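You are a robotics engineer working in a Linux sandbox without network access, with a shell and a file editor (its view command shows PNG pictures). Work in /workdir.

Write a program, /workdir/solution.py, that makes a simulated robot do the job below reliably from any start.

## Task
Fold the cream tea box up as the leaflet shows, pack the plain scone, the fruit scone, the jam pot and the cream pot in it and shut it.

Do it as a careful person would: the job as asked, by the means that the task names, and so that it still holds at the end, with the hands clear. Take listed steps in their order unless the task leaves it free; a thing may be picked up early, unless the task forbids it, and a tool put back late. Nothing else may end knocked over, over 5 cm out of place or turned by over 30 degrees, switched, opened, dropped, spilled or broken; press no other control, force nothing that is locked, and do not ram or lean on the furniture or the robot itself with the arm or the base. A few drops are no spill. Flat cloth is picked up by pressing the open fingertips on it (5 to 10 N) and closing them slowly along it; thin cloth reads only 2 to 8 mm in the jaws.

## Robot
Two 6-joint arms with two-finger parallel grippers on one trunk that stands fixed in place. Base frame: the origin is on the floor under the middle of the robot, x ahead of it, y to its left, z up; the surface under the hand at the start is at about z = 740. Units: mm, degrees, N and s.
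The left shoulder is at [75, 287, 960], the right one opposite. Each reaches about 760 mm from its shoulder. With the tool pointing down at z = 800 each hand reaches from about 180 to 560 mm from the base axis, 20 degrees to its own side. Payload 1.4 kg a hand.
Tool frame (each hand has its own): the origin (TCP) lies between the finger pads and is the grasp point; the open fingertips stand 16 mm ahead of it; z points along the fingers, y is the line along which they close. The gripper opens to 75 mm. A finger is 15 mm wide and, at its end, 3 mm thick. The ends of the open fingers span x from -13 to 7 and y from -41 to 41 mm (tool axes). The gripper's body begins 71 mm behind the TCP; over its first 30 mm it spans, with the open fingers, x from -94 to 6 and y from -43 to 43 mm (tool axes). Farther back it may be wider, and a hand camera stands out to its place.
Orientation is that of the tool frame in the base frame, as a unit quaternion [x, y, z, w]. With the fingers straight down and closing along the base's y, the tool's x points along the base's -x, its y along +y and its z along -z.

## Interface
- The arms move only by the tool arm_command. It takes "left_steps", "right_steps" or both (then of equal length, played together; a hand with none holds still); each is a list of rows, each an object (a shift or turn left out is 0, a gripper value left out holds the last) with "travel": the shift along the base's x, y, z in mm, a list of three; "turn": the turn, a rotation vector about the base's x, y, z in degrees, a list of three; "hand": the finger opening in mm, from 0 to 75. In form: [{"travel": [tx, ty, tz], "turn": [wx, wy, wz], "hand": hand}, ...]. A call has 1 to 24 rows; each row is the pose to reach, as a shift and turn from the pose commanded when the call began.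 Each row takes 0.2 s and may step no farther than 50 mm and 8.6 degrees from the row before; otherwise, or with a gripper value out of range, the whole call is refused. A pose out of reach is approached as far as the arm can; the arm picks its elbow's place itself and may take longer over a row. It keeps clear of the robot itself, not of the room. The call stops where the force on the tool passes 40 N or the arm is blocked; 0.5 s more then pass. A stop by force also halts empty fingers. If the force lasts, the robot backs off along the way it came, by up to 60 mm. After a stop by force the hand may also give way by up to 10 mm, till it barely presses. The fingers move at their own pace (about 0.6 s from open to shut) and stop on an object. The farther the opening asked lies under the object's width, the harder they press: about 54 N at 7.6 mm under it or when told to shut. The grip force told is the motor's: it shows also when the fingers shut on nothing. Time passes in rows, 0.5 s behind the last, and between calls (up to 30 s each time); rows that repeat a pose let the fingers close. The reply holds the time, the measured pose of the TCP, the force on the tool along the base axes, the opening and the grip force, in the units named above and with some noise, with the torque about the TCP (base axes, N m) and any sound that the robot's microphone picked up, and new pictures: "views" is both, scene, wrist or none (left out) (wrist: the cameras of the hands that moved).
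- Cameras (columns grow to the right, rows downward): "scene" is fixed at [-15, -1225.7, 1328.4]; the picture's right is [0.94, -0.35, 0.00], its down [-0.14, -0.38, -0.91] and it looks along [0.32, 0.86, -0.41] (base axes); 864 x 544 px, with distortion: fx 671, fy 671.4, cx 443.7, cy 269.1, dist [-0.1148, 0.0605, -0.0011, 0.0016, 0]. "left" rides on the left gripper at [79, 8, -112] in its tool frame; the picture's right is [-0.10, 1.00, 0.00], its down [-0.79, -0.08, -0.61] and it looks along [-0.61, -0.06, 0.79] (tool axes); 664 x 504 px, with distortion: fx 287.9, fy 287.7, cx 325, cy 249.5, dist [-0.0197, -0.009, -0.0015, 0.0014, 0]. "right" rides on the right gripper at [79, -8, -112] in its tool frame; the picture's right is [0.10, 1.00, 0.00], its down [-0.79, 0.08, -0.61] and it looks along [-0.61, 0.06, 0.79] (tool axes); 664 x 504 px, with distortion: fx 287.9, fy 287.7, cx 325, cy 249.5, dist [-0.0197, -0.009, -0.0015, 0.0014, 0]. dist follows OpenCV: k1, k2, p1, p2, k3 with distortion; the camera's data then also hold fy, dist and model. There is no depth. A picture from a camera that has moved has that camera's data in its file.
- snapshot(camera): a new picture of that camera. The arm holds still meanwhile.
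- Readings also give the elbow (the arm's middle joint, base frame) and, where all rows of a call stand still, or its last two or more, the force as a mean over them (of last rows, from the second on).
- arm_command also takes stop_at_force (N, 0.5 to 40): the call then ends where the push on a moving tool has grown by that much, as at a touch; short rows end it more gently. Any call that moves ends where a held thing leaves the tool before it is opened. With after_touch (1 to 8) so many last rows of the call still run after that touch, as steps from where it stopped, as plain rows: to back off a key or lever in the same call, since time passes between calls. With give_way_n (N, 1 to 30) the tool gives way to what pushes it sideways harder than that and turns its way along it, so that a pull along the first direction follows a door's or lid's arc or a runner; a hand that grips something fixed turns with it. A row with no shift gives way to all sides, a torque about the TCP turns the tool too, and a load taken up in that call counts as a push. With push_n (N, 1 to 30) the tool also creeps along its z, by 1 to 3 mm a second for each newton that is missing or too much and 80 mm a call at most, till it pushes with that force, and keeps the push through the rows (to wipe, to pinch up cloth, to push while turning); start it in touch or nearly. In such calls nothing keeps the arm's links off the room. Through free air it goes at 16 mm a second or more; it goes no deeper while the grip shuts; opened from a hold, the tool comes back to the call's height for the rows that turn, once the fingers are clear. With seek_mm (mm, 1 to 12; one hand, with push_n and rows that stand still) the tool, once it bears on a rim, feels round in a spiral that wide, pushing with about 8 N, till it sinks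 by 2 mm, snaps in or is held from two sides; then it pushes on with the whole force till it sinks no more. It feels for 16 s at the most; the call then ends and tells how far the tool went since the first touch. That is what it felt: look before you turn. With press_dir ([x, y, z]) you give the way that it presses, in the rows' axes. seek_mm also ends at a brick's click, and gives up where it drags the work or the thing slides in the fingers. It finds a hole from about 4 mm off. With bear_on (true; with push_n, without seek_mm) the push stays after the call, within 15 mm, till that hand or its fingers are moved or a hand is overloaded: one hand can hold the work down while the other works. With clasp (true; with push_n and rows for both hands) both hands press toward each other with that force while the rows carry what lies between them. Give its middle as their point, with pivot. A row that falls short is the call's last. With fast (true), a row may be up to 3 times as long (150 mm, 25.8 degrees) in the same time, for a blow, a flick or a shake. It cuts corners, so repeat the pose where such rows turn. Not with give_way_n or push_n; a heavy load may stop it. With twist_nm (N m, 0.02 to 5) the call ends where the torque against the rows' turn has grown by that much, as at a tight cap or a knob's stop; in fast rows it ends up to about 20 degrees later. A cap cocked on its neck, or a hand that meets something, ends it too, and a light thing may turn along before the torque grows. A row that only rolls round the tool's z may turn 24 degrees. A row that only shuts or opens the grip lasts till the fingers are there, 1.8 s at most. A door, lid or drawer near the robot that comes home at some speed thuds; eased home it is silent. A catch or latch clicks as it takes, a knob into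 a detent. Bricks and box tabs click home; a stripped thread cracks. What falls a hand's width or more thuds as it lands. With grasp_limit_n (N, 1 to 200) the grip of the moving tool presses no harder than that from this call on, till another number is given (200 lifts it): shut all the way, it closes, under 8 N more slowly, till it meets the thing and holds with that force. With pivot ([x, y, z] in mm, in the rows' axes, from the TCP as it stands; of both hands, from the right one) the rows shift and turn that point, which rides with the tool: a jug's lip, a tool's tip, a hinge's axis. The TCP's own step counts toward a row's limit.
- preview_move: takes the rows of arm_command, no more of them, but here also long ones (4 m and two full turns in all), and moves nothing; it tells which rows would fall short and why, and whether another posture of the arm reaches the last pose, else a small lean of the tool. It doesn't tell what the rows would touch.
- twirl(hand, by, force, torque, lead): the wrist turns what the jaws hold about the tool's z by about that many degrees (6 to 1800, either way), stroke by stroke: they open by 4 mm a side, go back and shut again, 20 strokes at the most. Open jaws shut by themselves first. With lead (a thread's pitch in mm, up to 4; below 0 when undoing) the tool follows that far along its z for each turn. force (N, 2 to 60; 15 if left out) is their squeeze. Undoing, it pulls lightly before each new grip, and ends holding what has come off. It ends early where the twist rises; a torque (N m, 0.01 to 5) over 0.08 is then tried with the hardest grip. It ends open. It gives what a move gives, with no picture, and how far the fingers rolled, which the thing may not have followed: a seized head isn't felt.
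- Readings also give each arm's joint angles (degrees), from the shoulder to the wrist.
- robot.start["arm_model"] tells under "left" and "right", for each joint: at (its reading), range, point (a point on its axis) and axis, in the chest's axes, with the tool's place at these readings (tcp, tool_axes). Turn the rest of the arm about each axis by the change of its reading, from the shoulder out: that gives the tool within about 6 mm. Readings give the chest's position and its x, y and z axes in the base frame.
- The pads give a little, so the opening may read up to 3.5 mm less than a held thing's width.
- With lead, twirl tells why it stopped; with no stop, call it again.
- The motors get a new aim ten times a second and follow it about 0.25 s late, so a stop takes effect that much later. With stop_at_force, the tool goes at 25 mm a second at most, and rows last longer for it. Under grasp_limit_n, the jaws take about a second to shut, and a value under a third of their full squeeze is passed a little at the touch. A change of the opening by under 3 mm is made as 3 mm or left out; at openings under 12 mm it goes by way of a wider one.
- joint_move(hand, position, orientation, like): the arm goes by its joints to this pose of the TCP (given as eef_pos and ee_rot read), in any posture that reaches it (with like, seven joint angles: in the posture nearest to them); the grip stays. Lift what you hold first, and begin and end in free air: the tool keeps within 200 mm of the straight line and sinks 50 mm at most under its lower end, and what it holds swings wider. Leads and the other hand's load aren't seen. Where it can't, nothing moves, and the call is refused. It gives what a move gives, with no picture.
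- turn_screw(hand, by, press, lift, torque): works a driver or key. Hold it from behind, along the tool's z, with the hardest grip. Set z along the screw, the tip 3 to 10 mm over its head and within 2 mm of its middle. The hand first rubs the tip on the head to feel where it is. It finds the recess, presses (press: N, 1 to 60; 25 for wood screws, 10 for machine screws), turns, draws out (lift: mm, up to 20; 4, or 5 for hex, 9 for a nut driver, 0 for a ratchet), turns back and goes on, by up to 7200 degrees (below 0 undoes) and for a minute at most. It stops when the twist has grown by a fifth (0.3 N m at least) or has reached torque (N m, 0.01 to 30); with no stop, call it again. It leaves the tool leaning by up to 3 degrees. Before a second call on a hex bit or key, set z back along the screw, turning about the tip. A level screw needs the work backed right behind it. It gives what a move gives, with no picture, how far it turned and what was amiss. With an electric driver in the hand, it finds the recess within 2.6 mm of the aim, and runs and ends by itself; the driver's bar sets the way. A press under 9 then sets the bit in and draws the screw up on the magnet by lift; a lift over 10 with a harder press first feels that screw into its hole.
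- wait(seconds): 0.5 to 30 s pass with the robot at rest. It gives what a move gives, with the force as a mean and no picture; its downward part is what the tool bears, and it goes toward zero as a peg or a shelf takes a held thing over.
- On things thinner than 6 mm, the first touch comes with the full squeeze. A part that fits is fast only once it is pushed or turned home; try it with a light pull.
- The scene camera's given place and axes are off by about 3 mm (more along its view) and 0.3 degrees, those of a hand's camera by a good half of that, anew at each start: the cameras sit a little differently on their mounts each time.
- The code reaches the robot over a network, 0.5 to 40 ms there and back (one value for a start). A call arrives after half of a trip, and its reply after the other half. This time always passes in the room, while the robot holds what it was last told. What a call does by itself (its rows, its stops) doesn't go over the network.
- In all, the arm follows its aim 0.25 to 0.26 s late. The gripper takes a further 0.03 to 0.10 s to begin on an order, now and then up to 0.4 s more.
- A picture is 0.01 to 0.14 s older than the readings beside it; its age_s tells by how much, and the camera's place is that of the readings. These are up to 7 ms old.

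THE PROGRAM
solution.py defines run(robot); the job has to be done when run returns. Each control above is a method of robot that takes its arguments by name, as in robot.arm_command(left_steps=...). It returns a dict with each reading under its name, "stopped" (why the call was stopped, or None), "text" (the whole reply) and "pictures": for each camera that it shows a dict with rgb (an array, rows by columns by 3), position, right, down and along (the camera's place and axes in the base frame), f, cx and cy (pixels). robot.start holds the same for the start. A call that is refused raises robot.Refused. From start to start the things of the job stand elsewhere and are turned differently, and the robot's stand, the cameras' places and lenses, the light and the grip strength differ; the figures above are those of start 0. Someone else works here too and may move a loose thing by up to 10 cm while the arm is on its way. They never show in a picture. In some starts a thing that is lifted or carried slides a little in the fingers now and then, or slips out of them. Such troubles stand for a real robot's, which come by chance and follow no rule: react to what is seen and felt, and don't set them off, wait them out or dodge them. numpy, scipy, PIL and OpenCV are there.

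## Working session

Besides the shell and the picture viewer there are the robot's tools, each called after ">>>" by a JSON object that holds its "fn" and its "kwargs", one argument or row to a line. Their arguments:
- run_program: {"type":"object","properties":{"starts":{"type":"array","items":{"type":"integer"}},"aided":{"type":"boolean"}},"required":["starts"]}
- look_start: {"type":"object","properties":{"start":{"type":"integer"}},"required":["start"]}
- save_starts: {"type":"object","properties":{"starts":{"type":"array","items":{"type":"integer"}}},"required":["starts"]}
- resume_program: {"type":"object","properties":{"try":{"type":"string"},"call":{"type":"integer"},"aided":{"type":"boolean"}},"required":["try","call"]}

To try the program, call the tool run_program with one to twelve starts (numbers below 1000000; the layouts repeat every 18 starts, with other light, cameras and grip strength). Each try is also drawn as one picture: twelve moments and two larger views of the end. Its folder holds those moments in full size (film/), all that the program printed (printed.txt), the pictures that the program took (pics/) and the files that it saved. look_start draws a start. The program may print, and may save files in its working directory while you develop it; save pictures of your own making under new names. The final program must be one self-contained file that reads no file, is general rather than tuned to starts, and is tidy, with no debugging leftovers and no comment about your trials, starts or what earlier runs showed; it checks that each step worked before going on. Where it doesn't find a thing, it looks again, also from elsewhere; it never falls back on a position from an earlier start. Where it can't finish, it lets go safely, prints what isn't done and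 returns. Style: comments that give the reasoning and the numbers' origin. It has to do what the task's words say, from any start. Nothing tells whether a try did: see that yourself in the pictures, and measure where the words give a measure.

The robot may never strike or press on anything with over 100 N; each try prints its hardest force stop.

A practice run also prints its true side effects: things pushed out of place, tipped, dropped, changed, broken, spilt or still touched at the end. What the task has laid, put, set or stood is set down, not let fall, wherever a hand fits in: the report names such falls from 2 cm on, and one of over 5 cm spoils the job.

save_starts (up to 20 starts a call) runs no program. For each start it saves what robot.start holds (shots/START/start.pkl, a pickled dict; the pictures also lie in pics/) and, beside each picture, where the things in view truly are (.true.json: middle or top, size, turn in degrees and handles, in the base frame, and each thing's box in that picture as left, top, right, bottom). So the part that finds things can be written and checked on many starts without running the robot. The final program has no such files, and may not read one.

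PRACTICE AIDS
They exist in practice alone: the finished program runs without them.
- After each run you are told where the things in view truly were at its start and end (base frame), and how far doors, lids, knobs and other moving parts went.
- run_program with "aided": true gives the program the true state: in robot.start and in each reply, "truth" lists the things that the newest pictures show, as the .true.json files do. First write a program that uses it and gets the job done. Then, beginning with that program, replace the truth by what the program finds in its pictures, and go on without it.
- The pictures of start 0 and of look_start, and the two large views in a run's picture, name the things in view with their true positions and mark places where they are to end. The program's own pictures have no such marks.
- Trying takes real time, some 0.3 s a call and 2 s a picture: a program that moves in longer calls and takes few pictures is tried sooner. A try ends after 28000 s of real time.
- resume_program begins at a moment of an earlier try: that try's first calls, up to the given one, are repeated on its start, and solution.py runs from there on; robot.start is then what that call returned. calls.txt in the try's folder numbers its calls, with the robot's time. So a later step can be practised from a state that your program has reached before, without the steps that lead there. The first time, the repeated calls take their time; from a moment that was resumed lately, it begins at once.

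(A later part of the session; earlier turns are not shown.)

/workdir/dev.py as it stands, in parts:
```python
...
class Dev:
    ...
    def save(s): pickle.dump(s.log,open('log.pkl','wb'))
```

View /workdir/runs/148_start322/film.png

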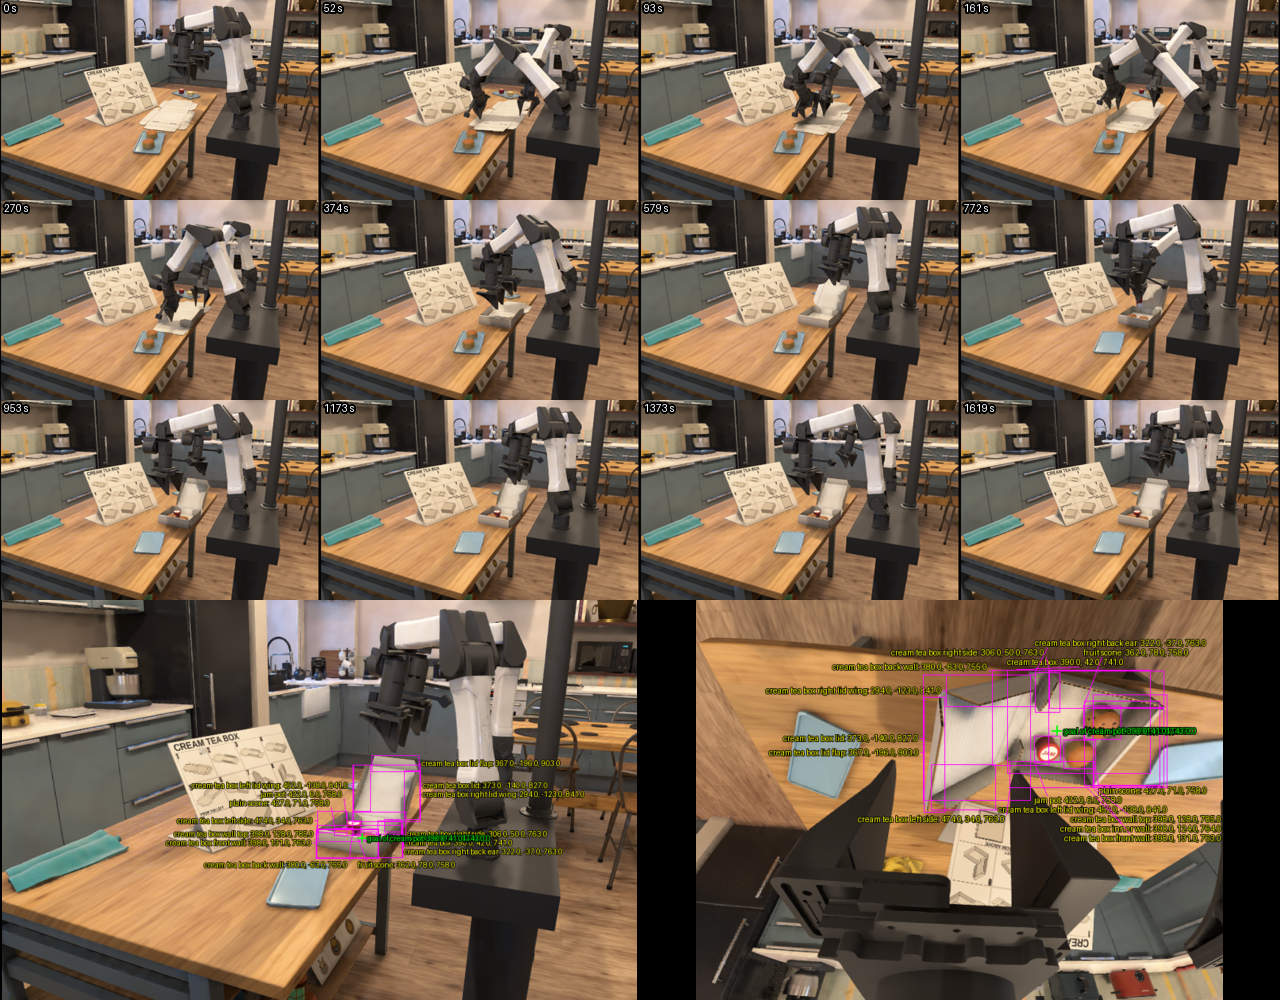

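View /workdir/runs/148_start334/film.png

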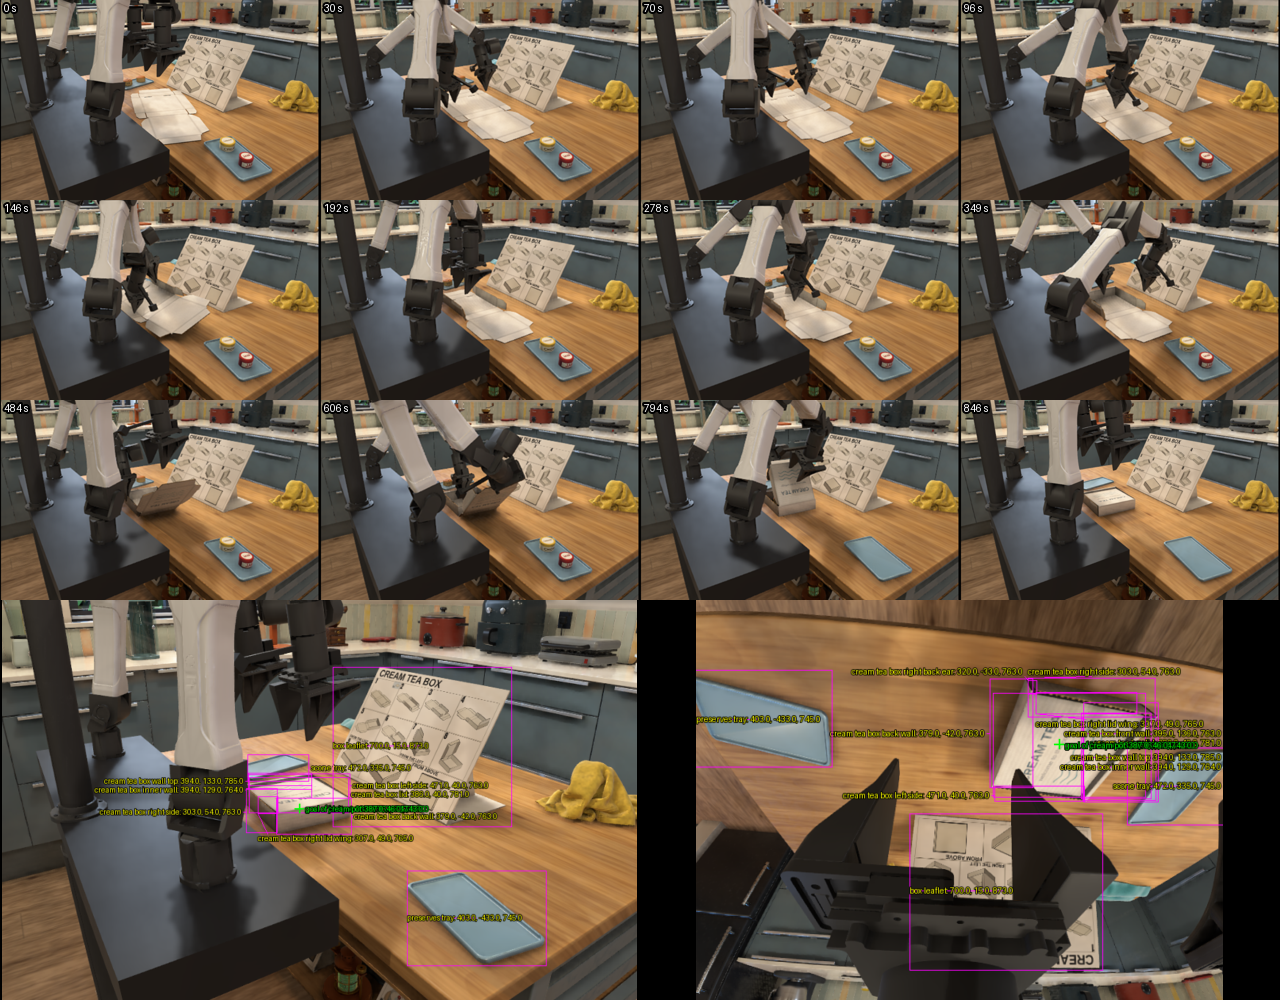

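```bash
cd /workdir; cat runs/148_start322/printed.txt | head -20; grep -n -i "left the tool" runs/148_start322/calls.txt | head; ls runs/148_start322 | head; ls runs/148_start322/pics | wc -l; cat src/d_pack.py
```

```text
pack the cream pot: stopped in row 8 (right hand): the held thing left the tool; the commanded pose is now the measured one
pack the cream pot: the cream pot has gone
pack the cream pot: the cream pot is not to be seen
pack the cream pot: the cream pot is not to be seen
pack the cream pot: the cream pot is not to be seen
pack the cream pot: the cream pot is not to be seen
pack the food: could not pack the cream pot
pack the cream pot: the cream pot is not to be seen
pack the cream pot: the cream pot is not to be seen
pack the cream pot: the cream pot has fallen over and cannot be stood up
pack the cream pot: the cream pot is not to be seen
pack the cream pot: the cream pot is not to be seen
pack the cream pot: the cream pot has gone
pack the food: could not pack the cream pot
pack the food: could not pack the food
pack the cream pot: the cream pot is not to be seen
pack the cream pot: the cream pot is not to be seen
pack the cream pot: the cream pot is not to be seen
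pack the cream pot: the cream pot is not to be seen
pack the cream pot: the cream pot is not to be seen
calls.txt
film
film.png
pics
printed.txt
solution.py
730


# ---------------------------------------------------------------- packing

class Packer(Folder):
    """Finds the food and sets it into the box. An item's place is the middle of its foot, in the base frame."""

    TRAY = 5        # height of a tray's floor
    GRIP = 21       # height of the grasp point over an item's foot, which leaves the fingertips 3 mm off the floor
    LOW = 45        # height of a carried item's foot: 10 mm over the other food, and no farther to fall than need be
    HOP = 17        # how much higher it goes to cross a wall

    def __init__(self, robot):
        super().__init__(robot)
        self.packed = {}    # where each item stands, in the frame of the box

    def foot_of(self, view, place, height):
        """Where a thing stands that shows at a place, `height` over its foot: on a tray, in the box or on the table."""
        around = view.project([(*place[:2] + 40 * vec(*cos_sin(a)), TABLE + CARD) for a in range(0, 360, 15)])
        floor = TABLE + (self.TRAY if np.mean(view.sample(view.tint, around) > 2.1) > 0.2 else
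                         CARD if np.abs(self.box.local(place)[:2]).max() < 84 else 0)
        return view.ground(view.project(place), floor + height) - height * Z

    def glimpse(self, name, view):
        """The item's place in a view (None if it doesn't show), and how well it matches."""
        height = FOOD[name].height
        taken = [self.box.at(spot) for other, spot in self.packed.items() if other != name]
        top, match = view.food(name, TABLE + CARD + height, taken)
        return self.foot_of(view, top, height) if match > 0.45 else None, match

    def find(self, name):
        """Look the item's side of the table over, from near to far, then the box, then the other side."""
        sightings, views = [], []
        for hand in FOOD[name].hand, OTHER[FOOD[name].hand]:
            self.park(OTHER[hand])
            for x, y, lean in (330, 390, 15), (370, 380, 30), (300, 330, 0), (320, 150, 5):
                place = vec(x, y * SIGN[hand], TABLE + 235)
                self.go(hand, Pose(place, self.facing(hand, place, lean), 75))
                views.append(self.view(hand))
                sightings.append(self.glimpse(name, views[-1]))
                # The other kind of scone matches by 0.8 at the most.
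                if sightings[-1][1] > (0.85 if 'scone' in name else 0.6):
                    break
            foot = max(sightings, key=lambda sighting: sighting[1])[0]
            if foot is not None:
                return foot
            if 'pot' in name and hand == 'right':
                middle, _, match = max((view.pot(name) for view in views), key=lambda fit: fit[2])
                # The leaflet's white side matches a cream pot by up to 0.35.
                if match > (0.25 if 'jam' in name else 0.42):
                    return self.stand_up(name, middle - 20 * Z)
        raise Trouble(f'the {name} is not to be seen')

    def make_room(self, foot):
        """Haul the box away from an item so close behind the raised lid that the hand would come down on that."""
        card, away, (x, y, _) = self.outline(), self.box.R[:, 1], self.box.local(foot)
        lack = y + 95 - card[:, 1].min()
        if abs(x) < 170 and y < -89 and lack > 0:
            shifts = [shift for shift in np.arange(30, min(lack, 90) + 40, 10)
                      if self.room.clearance(self.box.at(card[card[:, 1] > 0]) + shift * away) > 3]
            self.berth = self.box.shifted(max(shifts, default=0) * away)
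            self.moor()

    def meets_card(self, pose):
        """Whether the open hand would touch the box at this pose, or on its way straight down to it."""
        x, y, z = pose.local(np.concatenate([self.box.at(self.outline()) - up * Z for up in (0, 40, 80, 120)])).T
        # The fingers widen toward the body, which stands out 94 mm on one side, and the camera 100 on the other.
        return np.any((z < 20) & (np.abs(y) < np.minimum(48 - 0.4 * z, 75)) &
                      (x > np.maximum(z - 28, -100)) & (x < np.where(z < -80, 105, 14)))

    def lean_for(self, hand, place):
        """Near the shoulder a leaning hand meets the body, and far out an upright one falls short."""
        return np.interp(self.span(hand, place), (250, 450), (3, 24))

    def tippings(self, foot, top):
        """Ways for the right hand to come down on a fallen pot, tip its lid up, set it down and rise again."""
        arm, swings = self.arms['right'], vec(0, 40, 80, -40, -80)
        height = {'right': self.headroom(arm.pose.p, foot)}
        x, y, _ = top @ self.facing('right', foot, 0) @ DOWN
        # The table allows leans from -25 to 50. Let go within 50 degrees of upright, a pot settles on its foot;
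        # one that stood on its lid settles on its side.
        for before, after in (-25, 50), (50, -25), (-10, 50), (50, -10), (5, 55), (50, 0):
            # The jaws close across the pot's axis.
            across = math.degrees(math.atan2(*np.sign(after - before) * vec(y, x)))
            for first, last in itertools.product(np.sign(before) * swings if top[2] else [across],
                                                 swings if after > 0 else -swings):
                axes = [self.facing('right', foot, *how) for how in np.linspace((before, first), (after, last), 5)]
                way = [Pose(foot + 88 * Z, axes[0], 75), Pose(foot + 23 * Z, axes[0]),
                       *(Pose(foot + 50 * Z, R) for R in axes),
                       Pose(foot + (32 if top[2] else 27) * Z, axes[-1]), Pose(foot + 88 * Z, axes[-1])]
                if (all(arm.solve(pose)[1] > 7 and not self.meets_card(pose) for pose in way)
                        and self.route({'right': way}, height)):
                    yield way

    def stand_up(self, name, foot):
        """See from close by how a pot lies, and tip it until it stands; gives its place."""
        for attempt in range(5):
            self.make_room(foot)
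            self.park('left')
            self.go('right', Pose(foot + 100 * Z, self.facing('right', foot, self.lean_for('right', foot)), 75))
            view = self.view('right')
            middle, top, match = view.pot(name, near=foot)
            if match < 0.2:
                raise Trouble(f'the {name} has gone')
            foot = self.foot_of(view, middle, FOOD[name].height / 2 if top[2] else FOOD[name].radius)
            if top[2] > 0:
                return foot
            ways = list(itertools.islice(self.tippings(foot, top), max(1, attempt)))
            if not ways:
                break
            over, grasp, *way, clear = ways[-1]
            self.go('right', over)
            self.move({'right': grasp}, step=8, rest=1)
            width = self.take(name)
            try:
                self.bear(name, way, step=8, twist=6, rest=2)
            finally:
                self.grip('right', width + 14)
            self.move({'right': clear}, rest=1)
        raise Trouble(f'the {name} has fallen over and cannot be stood up')

    def carriage(self, name, start, R):
        """Poses that lift an item and take it up to the box, across, and over its spot with the tool's axes at R."""
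        end = self.place(FOOD[name].hand, vec(*FOOD[name].spot, self.LOW + self.GRIP), R, np.zeros(3))
        lifted, high = vec(*start.p[:2], end.p[2]), self.headroom(start.p, end.p)
        (x, y, z), rear = self.box.local(lifted), self.outline()[:, 1].min()
        if y < -89 and high > self.SAFE + 13:
            # The item stays low until it is behind the raised lid. It crosses that 35 mm higher than a fingertip
            # would, for it may slide until it hangs 30 mm under them.
            behind, top = (0, rear - 70) if y < rear - 70 else (x, y), high + 35 - TABLE
            places = self.box.at([(*behind, z), (*behind, top), (0, rear + 85, top)])
        else:
            # It rises 20 mm short of the wall.
            line = np.linspace(lifted, end.p, 100)
            near = line[(np.abs(self.box.local(line)[:, :2]) < 134).all(1)][0]
            places = [near, near + self.HOP * Z]
        return [Pose(lifted, start.R), *(Pose(place, end.R) for place in places), end.shifted(self.HOP * Z), end]

    def cramped(self, foot, R):
        """Whether open fingers with these axes would come down on a wall or on something that is packed."""
        tips = self.box.local([foot + k * 40 * R[:, 1] for k in (-1, 1)])[:, :2]
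        return any(abs(np.abs(tip).max() - 84) < 11 or
                   any(np.linalg.norm(tip - spot[:2]) < 32 for spot in self.packed.values()) for tip in tips)

    def choices(self, name, foot):
        """Tool axes for taking the item and for setting it down, with one lean, that keep the whole way in reach."""
        hand = FOOD[name].hand
        arm, height = self.arms[hand], {hand: self.headroom(self.arms[hand].pose.p, foot)}
        leans = sorted((0, 7, 15, 24, 32, 40), key=lambda lean: abs(lean - self.lean_for(hand, foot)))
        # In the box the jaws close across the diagonal, or, under the lid, nearly along the sides.
        yaws = (-35, -55) if hand == 'left' else (10, 25)
        swings = sorted((0, 40, -40, 80, -80), key=lambda swing: self.cramped(foot, self.facing(hand, foot, 0, swing)))
        for swing, yaw, lean in itertools.product(swings, yaws, leans):
            taking, putting = self.facing(hand, foot, lean, swing), turn(Z, yaw) @ stance(hand, Y, 0, lean)
            way = [Pose(foot + (self.GRIP + z) * Z, taking) for z in (65, 0)]
            # A closer look may put the item somewhat nearer to the robot.
            way += [way[1].shifted(15 * unit(arm.points[0] * (1, 1, 0) - foot * (1, 1, 0)))]
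            way += self.carriage(name, way[0], putting)
            way.append(way[-1].shifted(-self.LOW * Z))
            if min(arm.solve(pose)[1] for pose in way) > 7 and self.route({hand: way}, height):
                yield taking, putting

    def aim_at(self, name, foot, failures):
        """Bring the open jaws down over the item, looking on the way, for it may be moved meanwhile."""
        hand = FOOD[name].hand
        for _ in range(4):
            # After each failure the hand tries another way of standing.
            choices = list(itertools.islice(self.choices(name, foot), failures + 1))
            if not choices:
                raise Trouble(f'the {name} is out of reach')
            taking, putting = choices[-1]
            for height in 65, 38:
                pose = Pose(foot + (self.GRIP + height) * Z, taking, 75)
                self.go(hand, pose) if height > 50 else self.move({hand: pose}, rest=2)
                expected, foot = foot, self.glimpse(name, self.view(hand))[0]
                if foot is None:
                    raise Trouble(f'the {name} has gone')
                if np.linalg.norm(foot - expected) > 25:
                    break
            else:
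                return Pose(foot + self.GRIP * Z, taking), putting
        raise Trouble(f'the {name} does not stay put')

    def take(self, name):
        """Close the jaws on the item; gives its width. At a light squeeze they may still move after the call."""
        arm = self.arms[FOOD[name].hand]
        self.grip(arm.hand, 0, FOOD[name].squeeze)
        for _ in range(5):
            width = arm.width
            self.wait(0.7)
            if abs(arm.width - width) < 0.6:
                break
        return arm.width

    def holds(self, name):
        """Whether the jaws, which go on closing when empty, stand at about the item's width."""
        return FOOD[name].radius < self.arms[FOOD[name].hand].width < 56

    def bear(self, name, poses, **options):
        """Move the hand that holds the item, and see that it still does."""
        self.move({FOOD[name].hand: poses}, carrying=True, **options)
        if not self.holds(name):
            raise Trouble(f'the {name} is not in the hand')

    def slid(self, name, view, width):
        """How far the item has slid down in the jaws, which took it at that width, by where its top shows."""
        arm, eye = self.arms[FOOD[name].hand], view.camera.p
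        # Lower down it looks smaller, so it is sought at two depths.
        for depth in 0, 18:
            top = arm.pose.p + (FOOD[name].height - self.GRIP - depth) * Z
            seen, match = view.food(name, top[2], near=top)
            # It slides straight down, so its top lies where the line of sight passes under the grasp point.
            ray = seen - eye
            shift = eye + ray * ((top - eye)[:2] @ ray[:2]) / (ray[:2] @ ray[:2]) - top
            if match > 0.3 and np.linalg.norm(shift[:2]) < 8 and abs(shift[2]) < 11:
                return max(0, depth + 1 - shift[2])
        # A scone narrows toward its top, and the jaws follow.
        return 12 if arm.width < width - 1.5 else 0

    def set_down(self, name, pose, width):
        """Set an item down with the tool at a pose, or as much higher as the item has slid."""
        hand = FOOD[name].hand
        self.bear(name, pose.shifted(30 * Z), step=14, rest=1)
        pose = pose.shifted(self.slid(name, self.view(hand), width) * Z)
        self.move({hand: pose.shifted(2 * Z)}, step=5, rest=2)
        self.grip(hand, width + 12)
        self.move({hand: [pose.shifted(35 * Z), pose.shifted(65 * Z).opened(75)]}, step=15, rest=2)

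    def carry(self, name, foot, failures):
        """Take the item to its spot in the box. If that fails with the item in hand, it is put back."""
        hand = FOOD[name].hand
        self.park(OTHER[hand])
        grasp, putting = self.aim_at(name, foot, failures)
        self.move({hand: [grasp.shifted(34 * Z), grasp]}, step=8, rest=1)
        width = self.take(name)
        way = self.carriage(name, grasp, putting)
        try:
            self.bear(name, way[0], step=12, rest=1)
            drop = self.slid(name, self.view(hand), width)
            if drop > 14 and failures < 2:
                raise Trouble(f'the {name} has slid to the fingertips')
            self.bear(name, [pose.shifted(drop * Z) for pose in way[:2]], step=28, twist=6, rest=1)
            drop = self.slid(name, self.view(hand), width)
            # A row's rest at each corner keeps the lagging arm from cutting it.
            self.bear(name, [pose.shifted(drop * Z) for pose in way[1:] for _ in range(2)], step=28, twist=6)
            self.wait(0.5)
            view = self.glance()[hand]
            end, drop = self.carriage(name, grasp, putting)[-1], self.slid(name, view, width)
            rise = drop + self.HOP * (np.linalg.norm(end.p - way[-1].p) > 15)
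            self.bear(name, [way[-1].shifted(rise * Z), end.shifted(rise * Z)])
            self.set_down(name, end.shifted((CARD - self.LOW) * Z), width)
        except (Trouble, self.robot.Refused):
            self.put_back(name, way, grasp, width)
            raise

    def put_back(self, name, way, grasp, width):
        """Return an item that is still in the hand by the way it came; failing that, lower it until it touches."""
        hand, arm = FOOD[name].hand, self.arms[FOOD[name].hand]
        for _ in range(3):
            with contextlib.suppress(Trouble, self.robot.Refused):
                if self.holds(name):
                    back = min(range(len(way)), key=lambda i: np.linalg.norm(way[i].p - arm.pose.p))
                    self.bear(name, way[back::-1], step=20)
                    self.set_down(name, grasp, width)
        if self.holds(name):
            with contextlib.suppress(Trouble):
                self.bear(name, Pose((*arm.pose.p[:2], TABLE + self.GRIP), arm.pose.R), step=5, stop_at_force=6)
        self.grip(hand, min(75, arm.width + 14))
```

```bash
cd /workdir && sed -n 1,3p runs/148_start322/calls.txt | cut -c1-250; awk 'NR>=440 && NR<=475' runs/148_start322/calls.txt | cut -c1-260; ls runs/148_start322/pics | grep png | awk 'NR>=95 && NR<=135' | tr '\n' ' '; cat sheet.py; sed -n '/^FOOD/,/^$/p' src/b_sight.py; cat src/e_job.py | sed -n '/def pack/,$p'
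```

```text
1 0.1 s preview_move
2 1.6 s arm_command
3 1.6 s snapshot
440 755.3 s snapshot
441 757.5 s arm_command
442 760.8 s arm_command
443 762.0 s wait
444 763.5 s arm_command
445 763.5 s snapshot
446 766.7 s arm_command
447 766.7 s snapshot
448 772.3 s arm_command
449 773.6 s arm_command
450 774.6 s wait
451 774.6 s snapshot
452 774.6 s snapshot
453 776.2 s arm_command
454 777.1 s arm_command
455 777.1 s snapshot
456 779.5 s arm_command
457 780.6 s arm_command
458 782.7 s arm_command
459 782.7 s snapshot
460 782.8 s snapshot
461 783.2 s preview_move
462 786.7 s arm_command
463 786.7 s snapshot
464 787.1 s preview_move
465 787.1 s preview_move
466 789.5 s arm_command
467 789.5 s snapshot
468 791.3 s arm_command
469 791.3 s snapshot
470 793.5 s arm_command
471 796.4 s arm_command
472 797.6 s wait
473 799.1 s arm_command
474 799.1 s snapshot
475 801.8 s arm_command
1217_left.png 1220_left.png 1223_left.png 1226_left.png 1229_left.png 122_left.png 1230_right.png 1235_right.png 1238_right.png 123_right.png 1241_right.png 1244_right.png 1249_left.png 1252_left.png 1255_left.png 1258_left.png 1261_left.png 1262_right.png 1267_right.png 126_left.png 1270_right.png 1273_right.png 1276_right.png 127_right.png 1281_left.png 1284_left.png 1287_left.png 1290_left.png 1293_left.png 1294_right.png 1301_left.png 1302_right.png 1303_left.png 138_left.png 139_right.png 142_left.png 143_right.png 156_left.png 157_right.png 161_left.png 162_right.png import sys,glob
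from PIL import Image, ImageDraw
# usage: sheet.py out cols width file[:x0,y0,x1,y1] ...
out,cols,w=sys.argv[1],int(sys.argv[2]),int(sys.argv[3]); ims=[]
for a in sys.argv[4:]:
    f,_,c=a.partition(':')
    for g in sorted(glob.glob(f)):
        im=Image.open(g).convert('RGB')
        if c: im=im.crop(tuple(map(int,c.split(','))))
        im=im.resize((w,int(im.height*w/im.width)),Image.LANCZOS); ImageDraw.Draw(im).text((3,3),g.split('/')[-1][:-4],fill=(0,255,0)); ims.append(im)
h=max(i.height for i in ims); S=Image.new('RGB',(cols*w,h*((len(ims)+cols-1)//cols)))
for i,im in enumerate(ims): S.paste(im,((i%cols)*w,(i//cols)*h))
S.save(out)
FOOD = {'plain scone': Food('left', 23, 26, (33, 33), 2), 'fruit scone': Food('left', 23, 26, (-33, 33), 2),
        'jam pot': Food('right', 20, 30, (33, -33), 12), 'cream pot': Food('right', 24, 28, (-33, -33), 12)}

    def pack(self):
        def done():
            # All four are looked at once more; within 18 mm of its spot an item is clear of the wings and the flap.
            if self.packed and self.lid_is_open():
                view = self.view('left')
                self.packed = {name: spot for name, spot in self.packed.items()
                               if self.in_place(name, self.glimpse(name, view)[0], 18)}
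            return len(self.packed) == len(FOOD)

        def act(attempt):
            for name in FOOD:
                if name not in self.packed:
                    self.stow(name)

        berth = self.berth
        try:
            self.work('pack the food', done, act, 'back wall', 'lid', tries=2)
        finally:
            self.berth = berth      # the box may have been hauled aside to get at something

    def shut(self):
        def act(attempt):
            self.fold_back()
            self.shut_lid()
            return {'back wall': 88, 'lid': 94, 'flap': 85}

        # A lid whose flap has missed springs back by 30 degrees or more.
        self.work('shut the lid', lambda: self.angles['back wall'] > 80 and self.angles['lid'] > 86, act,
                  'back wall', 'lid')

    def perform(self):
        steps = {'find the blank': self.take_stock,
                 'raise the sides': self.fold_sides,
                 'roll the front wall': self.fold_front,
                 'turn the back ears in': self.fold_back_ears,
                 'raise the back wall': self.fold_back,
                 'fold the wings': self.fold_wings,
                 'fold the flap': self.fold_flap,
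                 'pack the food': self.pack,
                 'shut the lid': self.shut}
        # A step that already holds is passed over, so a second round takes up wherever something is amiss.
        for _ in range(2):
            left = list(steps)
            try:
                while left:
                    steps[left[0]]()
                    left.pop(0)
                return print('The box is folded, packed and shut.')
            except (Trouble, self.robot.Refused, ValueError) as trouble:    # the last: a fit with no solution
                print(f'{left[0]}: {trouble}')
                self.retreat()
        print('Not done:', ', '.join(left))


def run(robot):
    Job(robot).perform()
```

```bash
cd /workdir && awk 'NR>=473 && NR<=495' runs/148_start322/calls.txt | cut -c1-200; ls runs/148_start322/pics | grep png | awk -F_ '$1>=490 && $1<=600' | sort -n | tr '\n' ' '; cat runs/148_start322/pics/$(ls runs/148_start322/pics | grep json | awk -F_ '$1>=500' | sort -n | head -1)
```

```text
473 799.1 s arm_command
474 799.1 s snapshot
475 801.8 s arm_command
476 804.3 s arm_command
477 805.4 s arm_command
478 805.5 s preview_move
479 808.8 s arm_command
480 808.8 s snapshot
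481 808.8 s snapshot
482 814.5 s preview_move
483 816.9 s arm_command
484 816.9 s preview_move
485 819.2 s arm_command
486 819.2 s snapshot
487 819.5 s preview_move
488 821.1 s arm_command
489 821.1 s snapshot
490 821.4 s preview_move
491 823.3 s arm_command
492 823.3 s snapshot
493 823.7 s preview_move
494 826.0 s arm_command
495 826.0 s snapshot
493_right.png 495_right.png 500_left.png 501_right.png 504_right.png 508_left.png 509_right.png 512_right.png 516_right.png 518_right.png 523_right.png 529_left.png 530_right.png 536_right.png 539_right.png 542_right.png 545_right.png 548_right.png 551_left.png 552_right.png 557_right.png 560_right.png 563_right.png 566_right.png 572_left.png 575_left.png 578_left.png 581_left.png 584_left.png 585_right.png 590_right.png 593_right.png 596_right.png 599_right.png {"position": [259.6, 310.6, 1084.5], "right": [0.2601, 0.9652, -0.0282], "down": [0.7444, -0.1818, 0.6425], "along": [0.615, -0.188, -0.7658], "f": 287.9, "cx": 325.0, "cy": 249.5, "fy": 287.7, "dist": [-0.0197, -0.009, -0.0015, 0.0014, 0], "model": "radial", "age_s": 0.032}
```

```bash
cd /workdir && P=runs/148_start322/pics; python3 sheet.py /tmp/s322.png 4 400 $P/512_right.png $P/516_right.png $P/518_right.png $P/523_right.png $P/529_left.png $P/530_right.png $P/536_right.png $P/539_right.png; for n in 516 518 523 530; do cut -c1-50 $P/${n}_right.json; echo; done
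```

```text
{"position": [345.7, -394.7, 901.1], "right": [0.1

{"position": [346.6, -394.4, 874.4], "right": [0.1

{"position": [345.0, -394.2, 874.2], "right": [0.1

{"position": [201.1, -185.7, 1066.1], "right": [-0
```

View /tmp/s322.png

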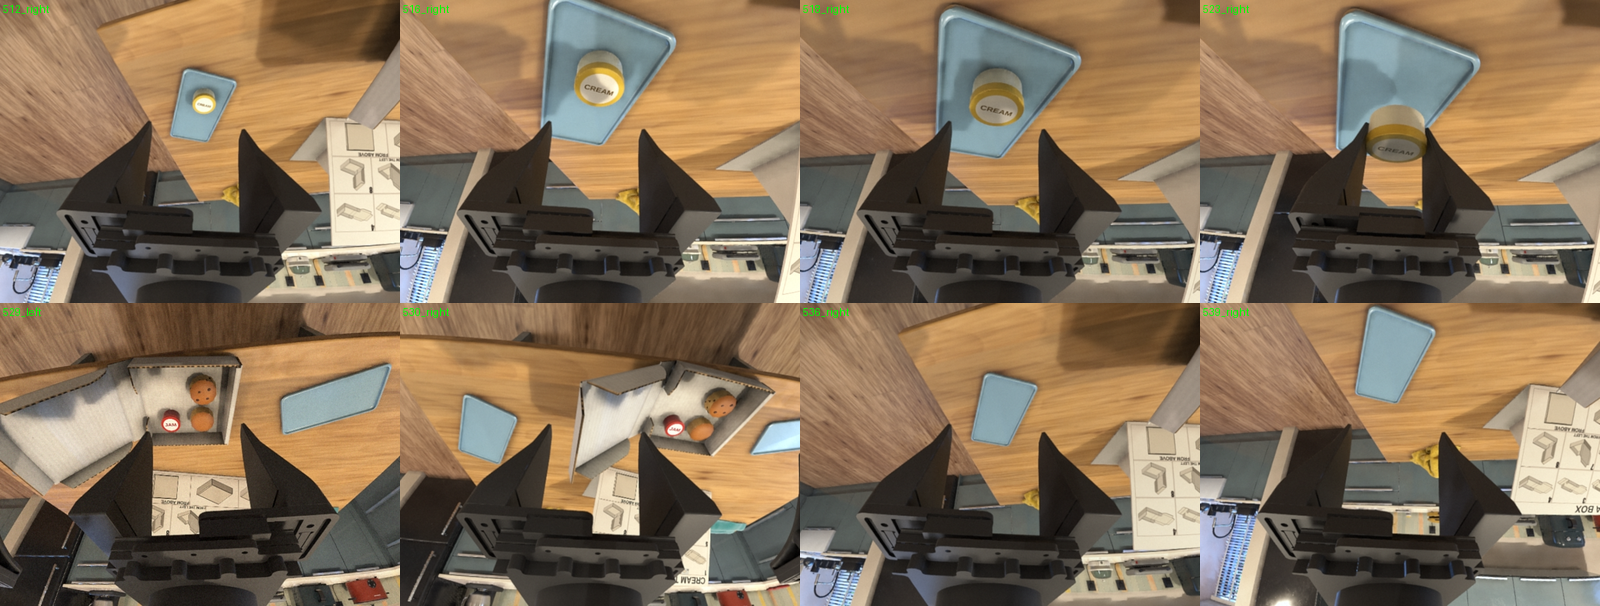

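```bash
cd /workdir && grep -l "left the tool" runs/1[2-4]*_start*/printed.txt | while read f; do echo "$f: $(grep -h 'left the tool' $f | cut -c1-70 | tr '\n' ';') => $(tail -1 $f | cut -c1-60)"; done; ls -d runs/1[2-4]*_start* | wc -l; ls runs/148_start334/film; python3 - <<'E'
from PIL import Image, ImageDraw
import glob
S=Image.new('RGB',(1600,3*260))
for i,n in enumerate([323,324,325,326,327,328,329,330,332,333,334]):
    im=Image.open(f'runs/148_start{n}/film.png').convert('RGB').crop((0,600,640,1000)).resize((400,250),Image.LANCZOS)
    ImageDraw.Draw(im).text((3,3),str(n),fill=(0,255,0)); S.paste(im,((i%4)*400,(i//4)*260))
S.save('/tmp/ends.png')
E
```

```text
runs/137_start277/printed.txt: pack the fruit scone: stopped in row 17 (left hand): the held thing le; => The box is folded, packed and shut.
runs/148_start322/printed.txt: pack the cream pot: stopped in row 8 (right hand): the held thing left; => Not done: pack the food, shut the lid
121
00_0s.png
01_30s.png
02_70s.png
03_96s.png
04_146s.png
05_192s.png
06_278s.png
07_349s.png
08_484s.png
09_606s.png
10_794s.png
11_846s.png
```

View /tmp/ends.png

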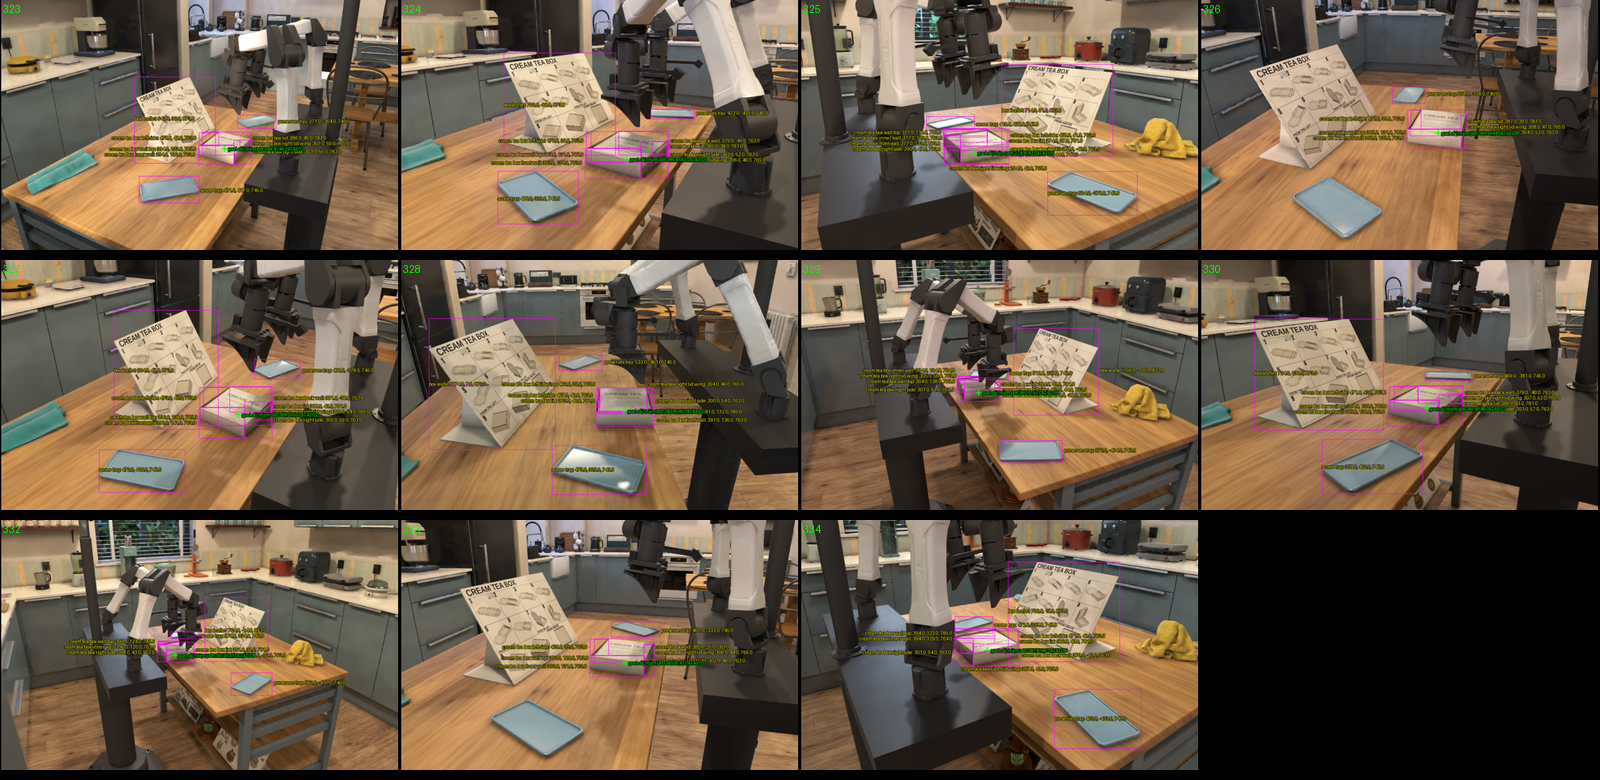

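```bash
cd /workdir && python3 - <<'E'
from PIL import Image, ImageDraw
import glob, numpy as np, cv2
S=Image.new('RGB',(1600,3*300))
for i,n in enumerate([323,324,325,326,327,328,329,330,332,333,334]):
    fs=sorted(glob.glob(f'runs/148_start{n}/pics/*_left.png'),key=lambda f:int(f.split('/')[-1].split('_')[0]))
    for f in fs[::-1]:
        a=np.asarray(Image.open(f).convert('RGB')).astype(float)[:260]
        red=(a[...,0]>2.6*a[...,1])&(a[...,0]>2.4*a[...,2])&(a[...,0]>70)&(a[...,1]<1.45*a[...,2])
        if red.sum()>60: break
    y,x=np.median(np.argwhere(red),0)
    im=Image.open(f).convert('RGB').crop((int(x-90),int(y-115),int(x+150),int(y+65))).resize((400,300),Image.LANCZOS)
    ImageDraw.Draw(im).text((3,3),f'{n} {f.split("/")[-1]} of {fs[-1].split("/")[-1]}',fill=(0,255,0)); S.paste(im,((i%4)*400,(i//4)*300))
S.save('/tmp/ins.png')
E
cmp solution.py runs/148_start334/solution.py && echo same; for n in 323 324 325 326 327 328 329 330 332 333 334; do wc -l < runs/148_start$n/printed.txt; done | tr '\n' ' '
```

```text
same
1 1 1 1 1 1 1 1 1 1 1 
```

View /tmp/ins.png

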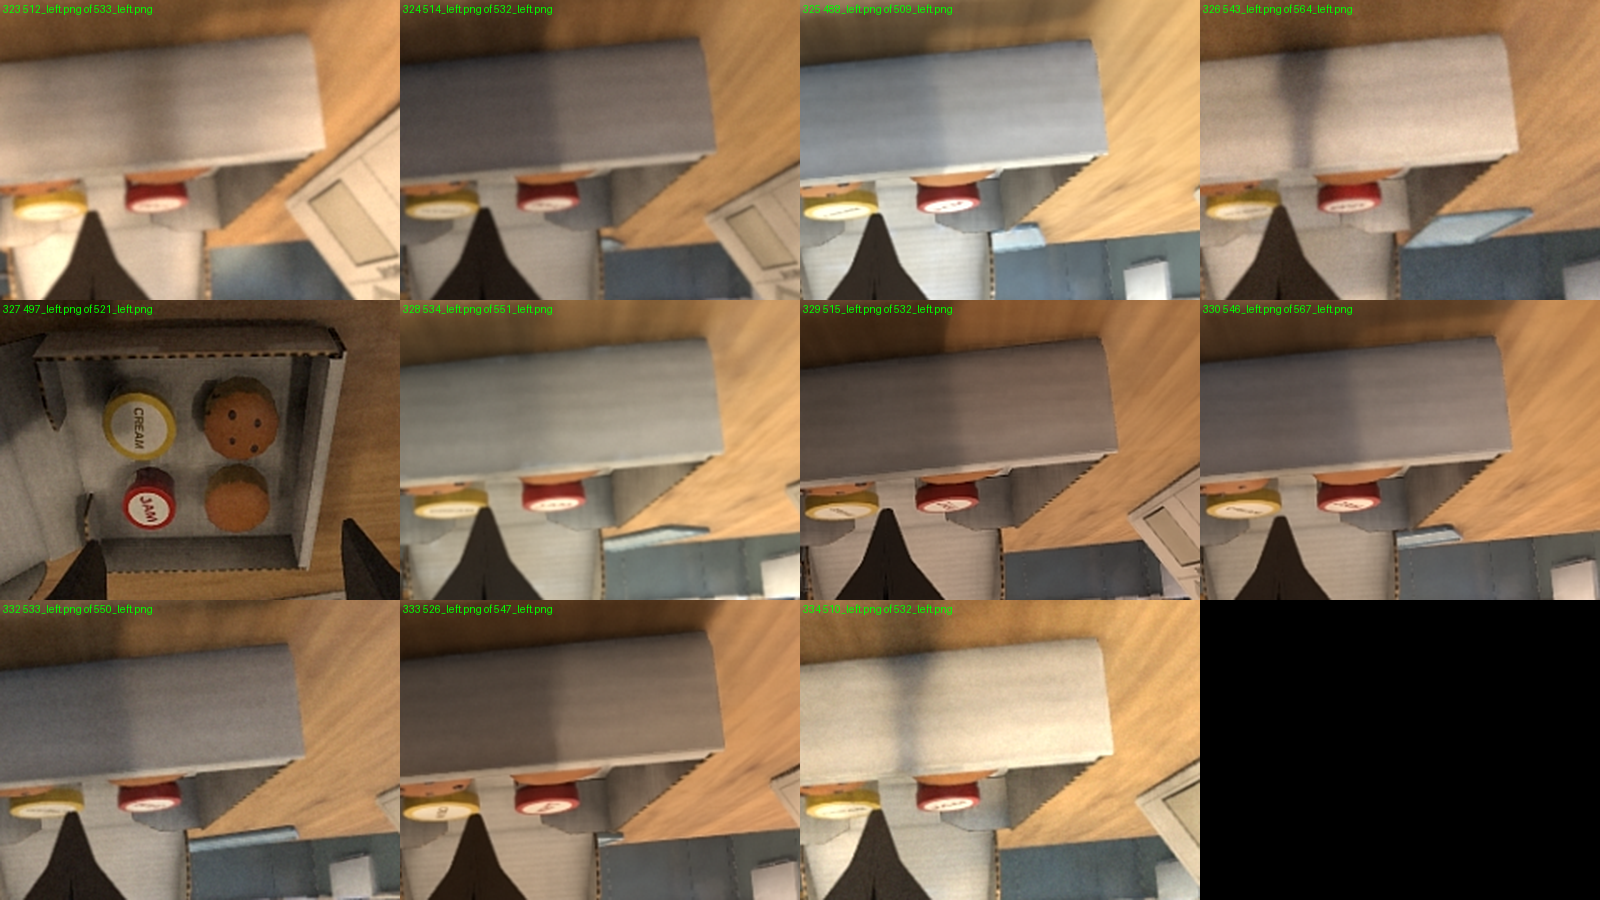

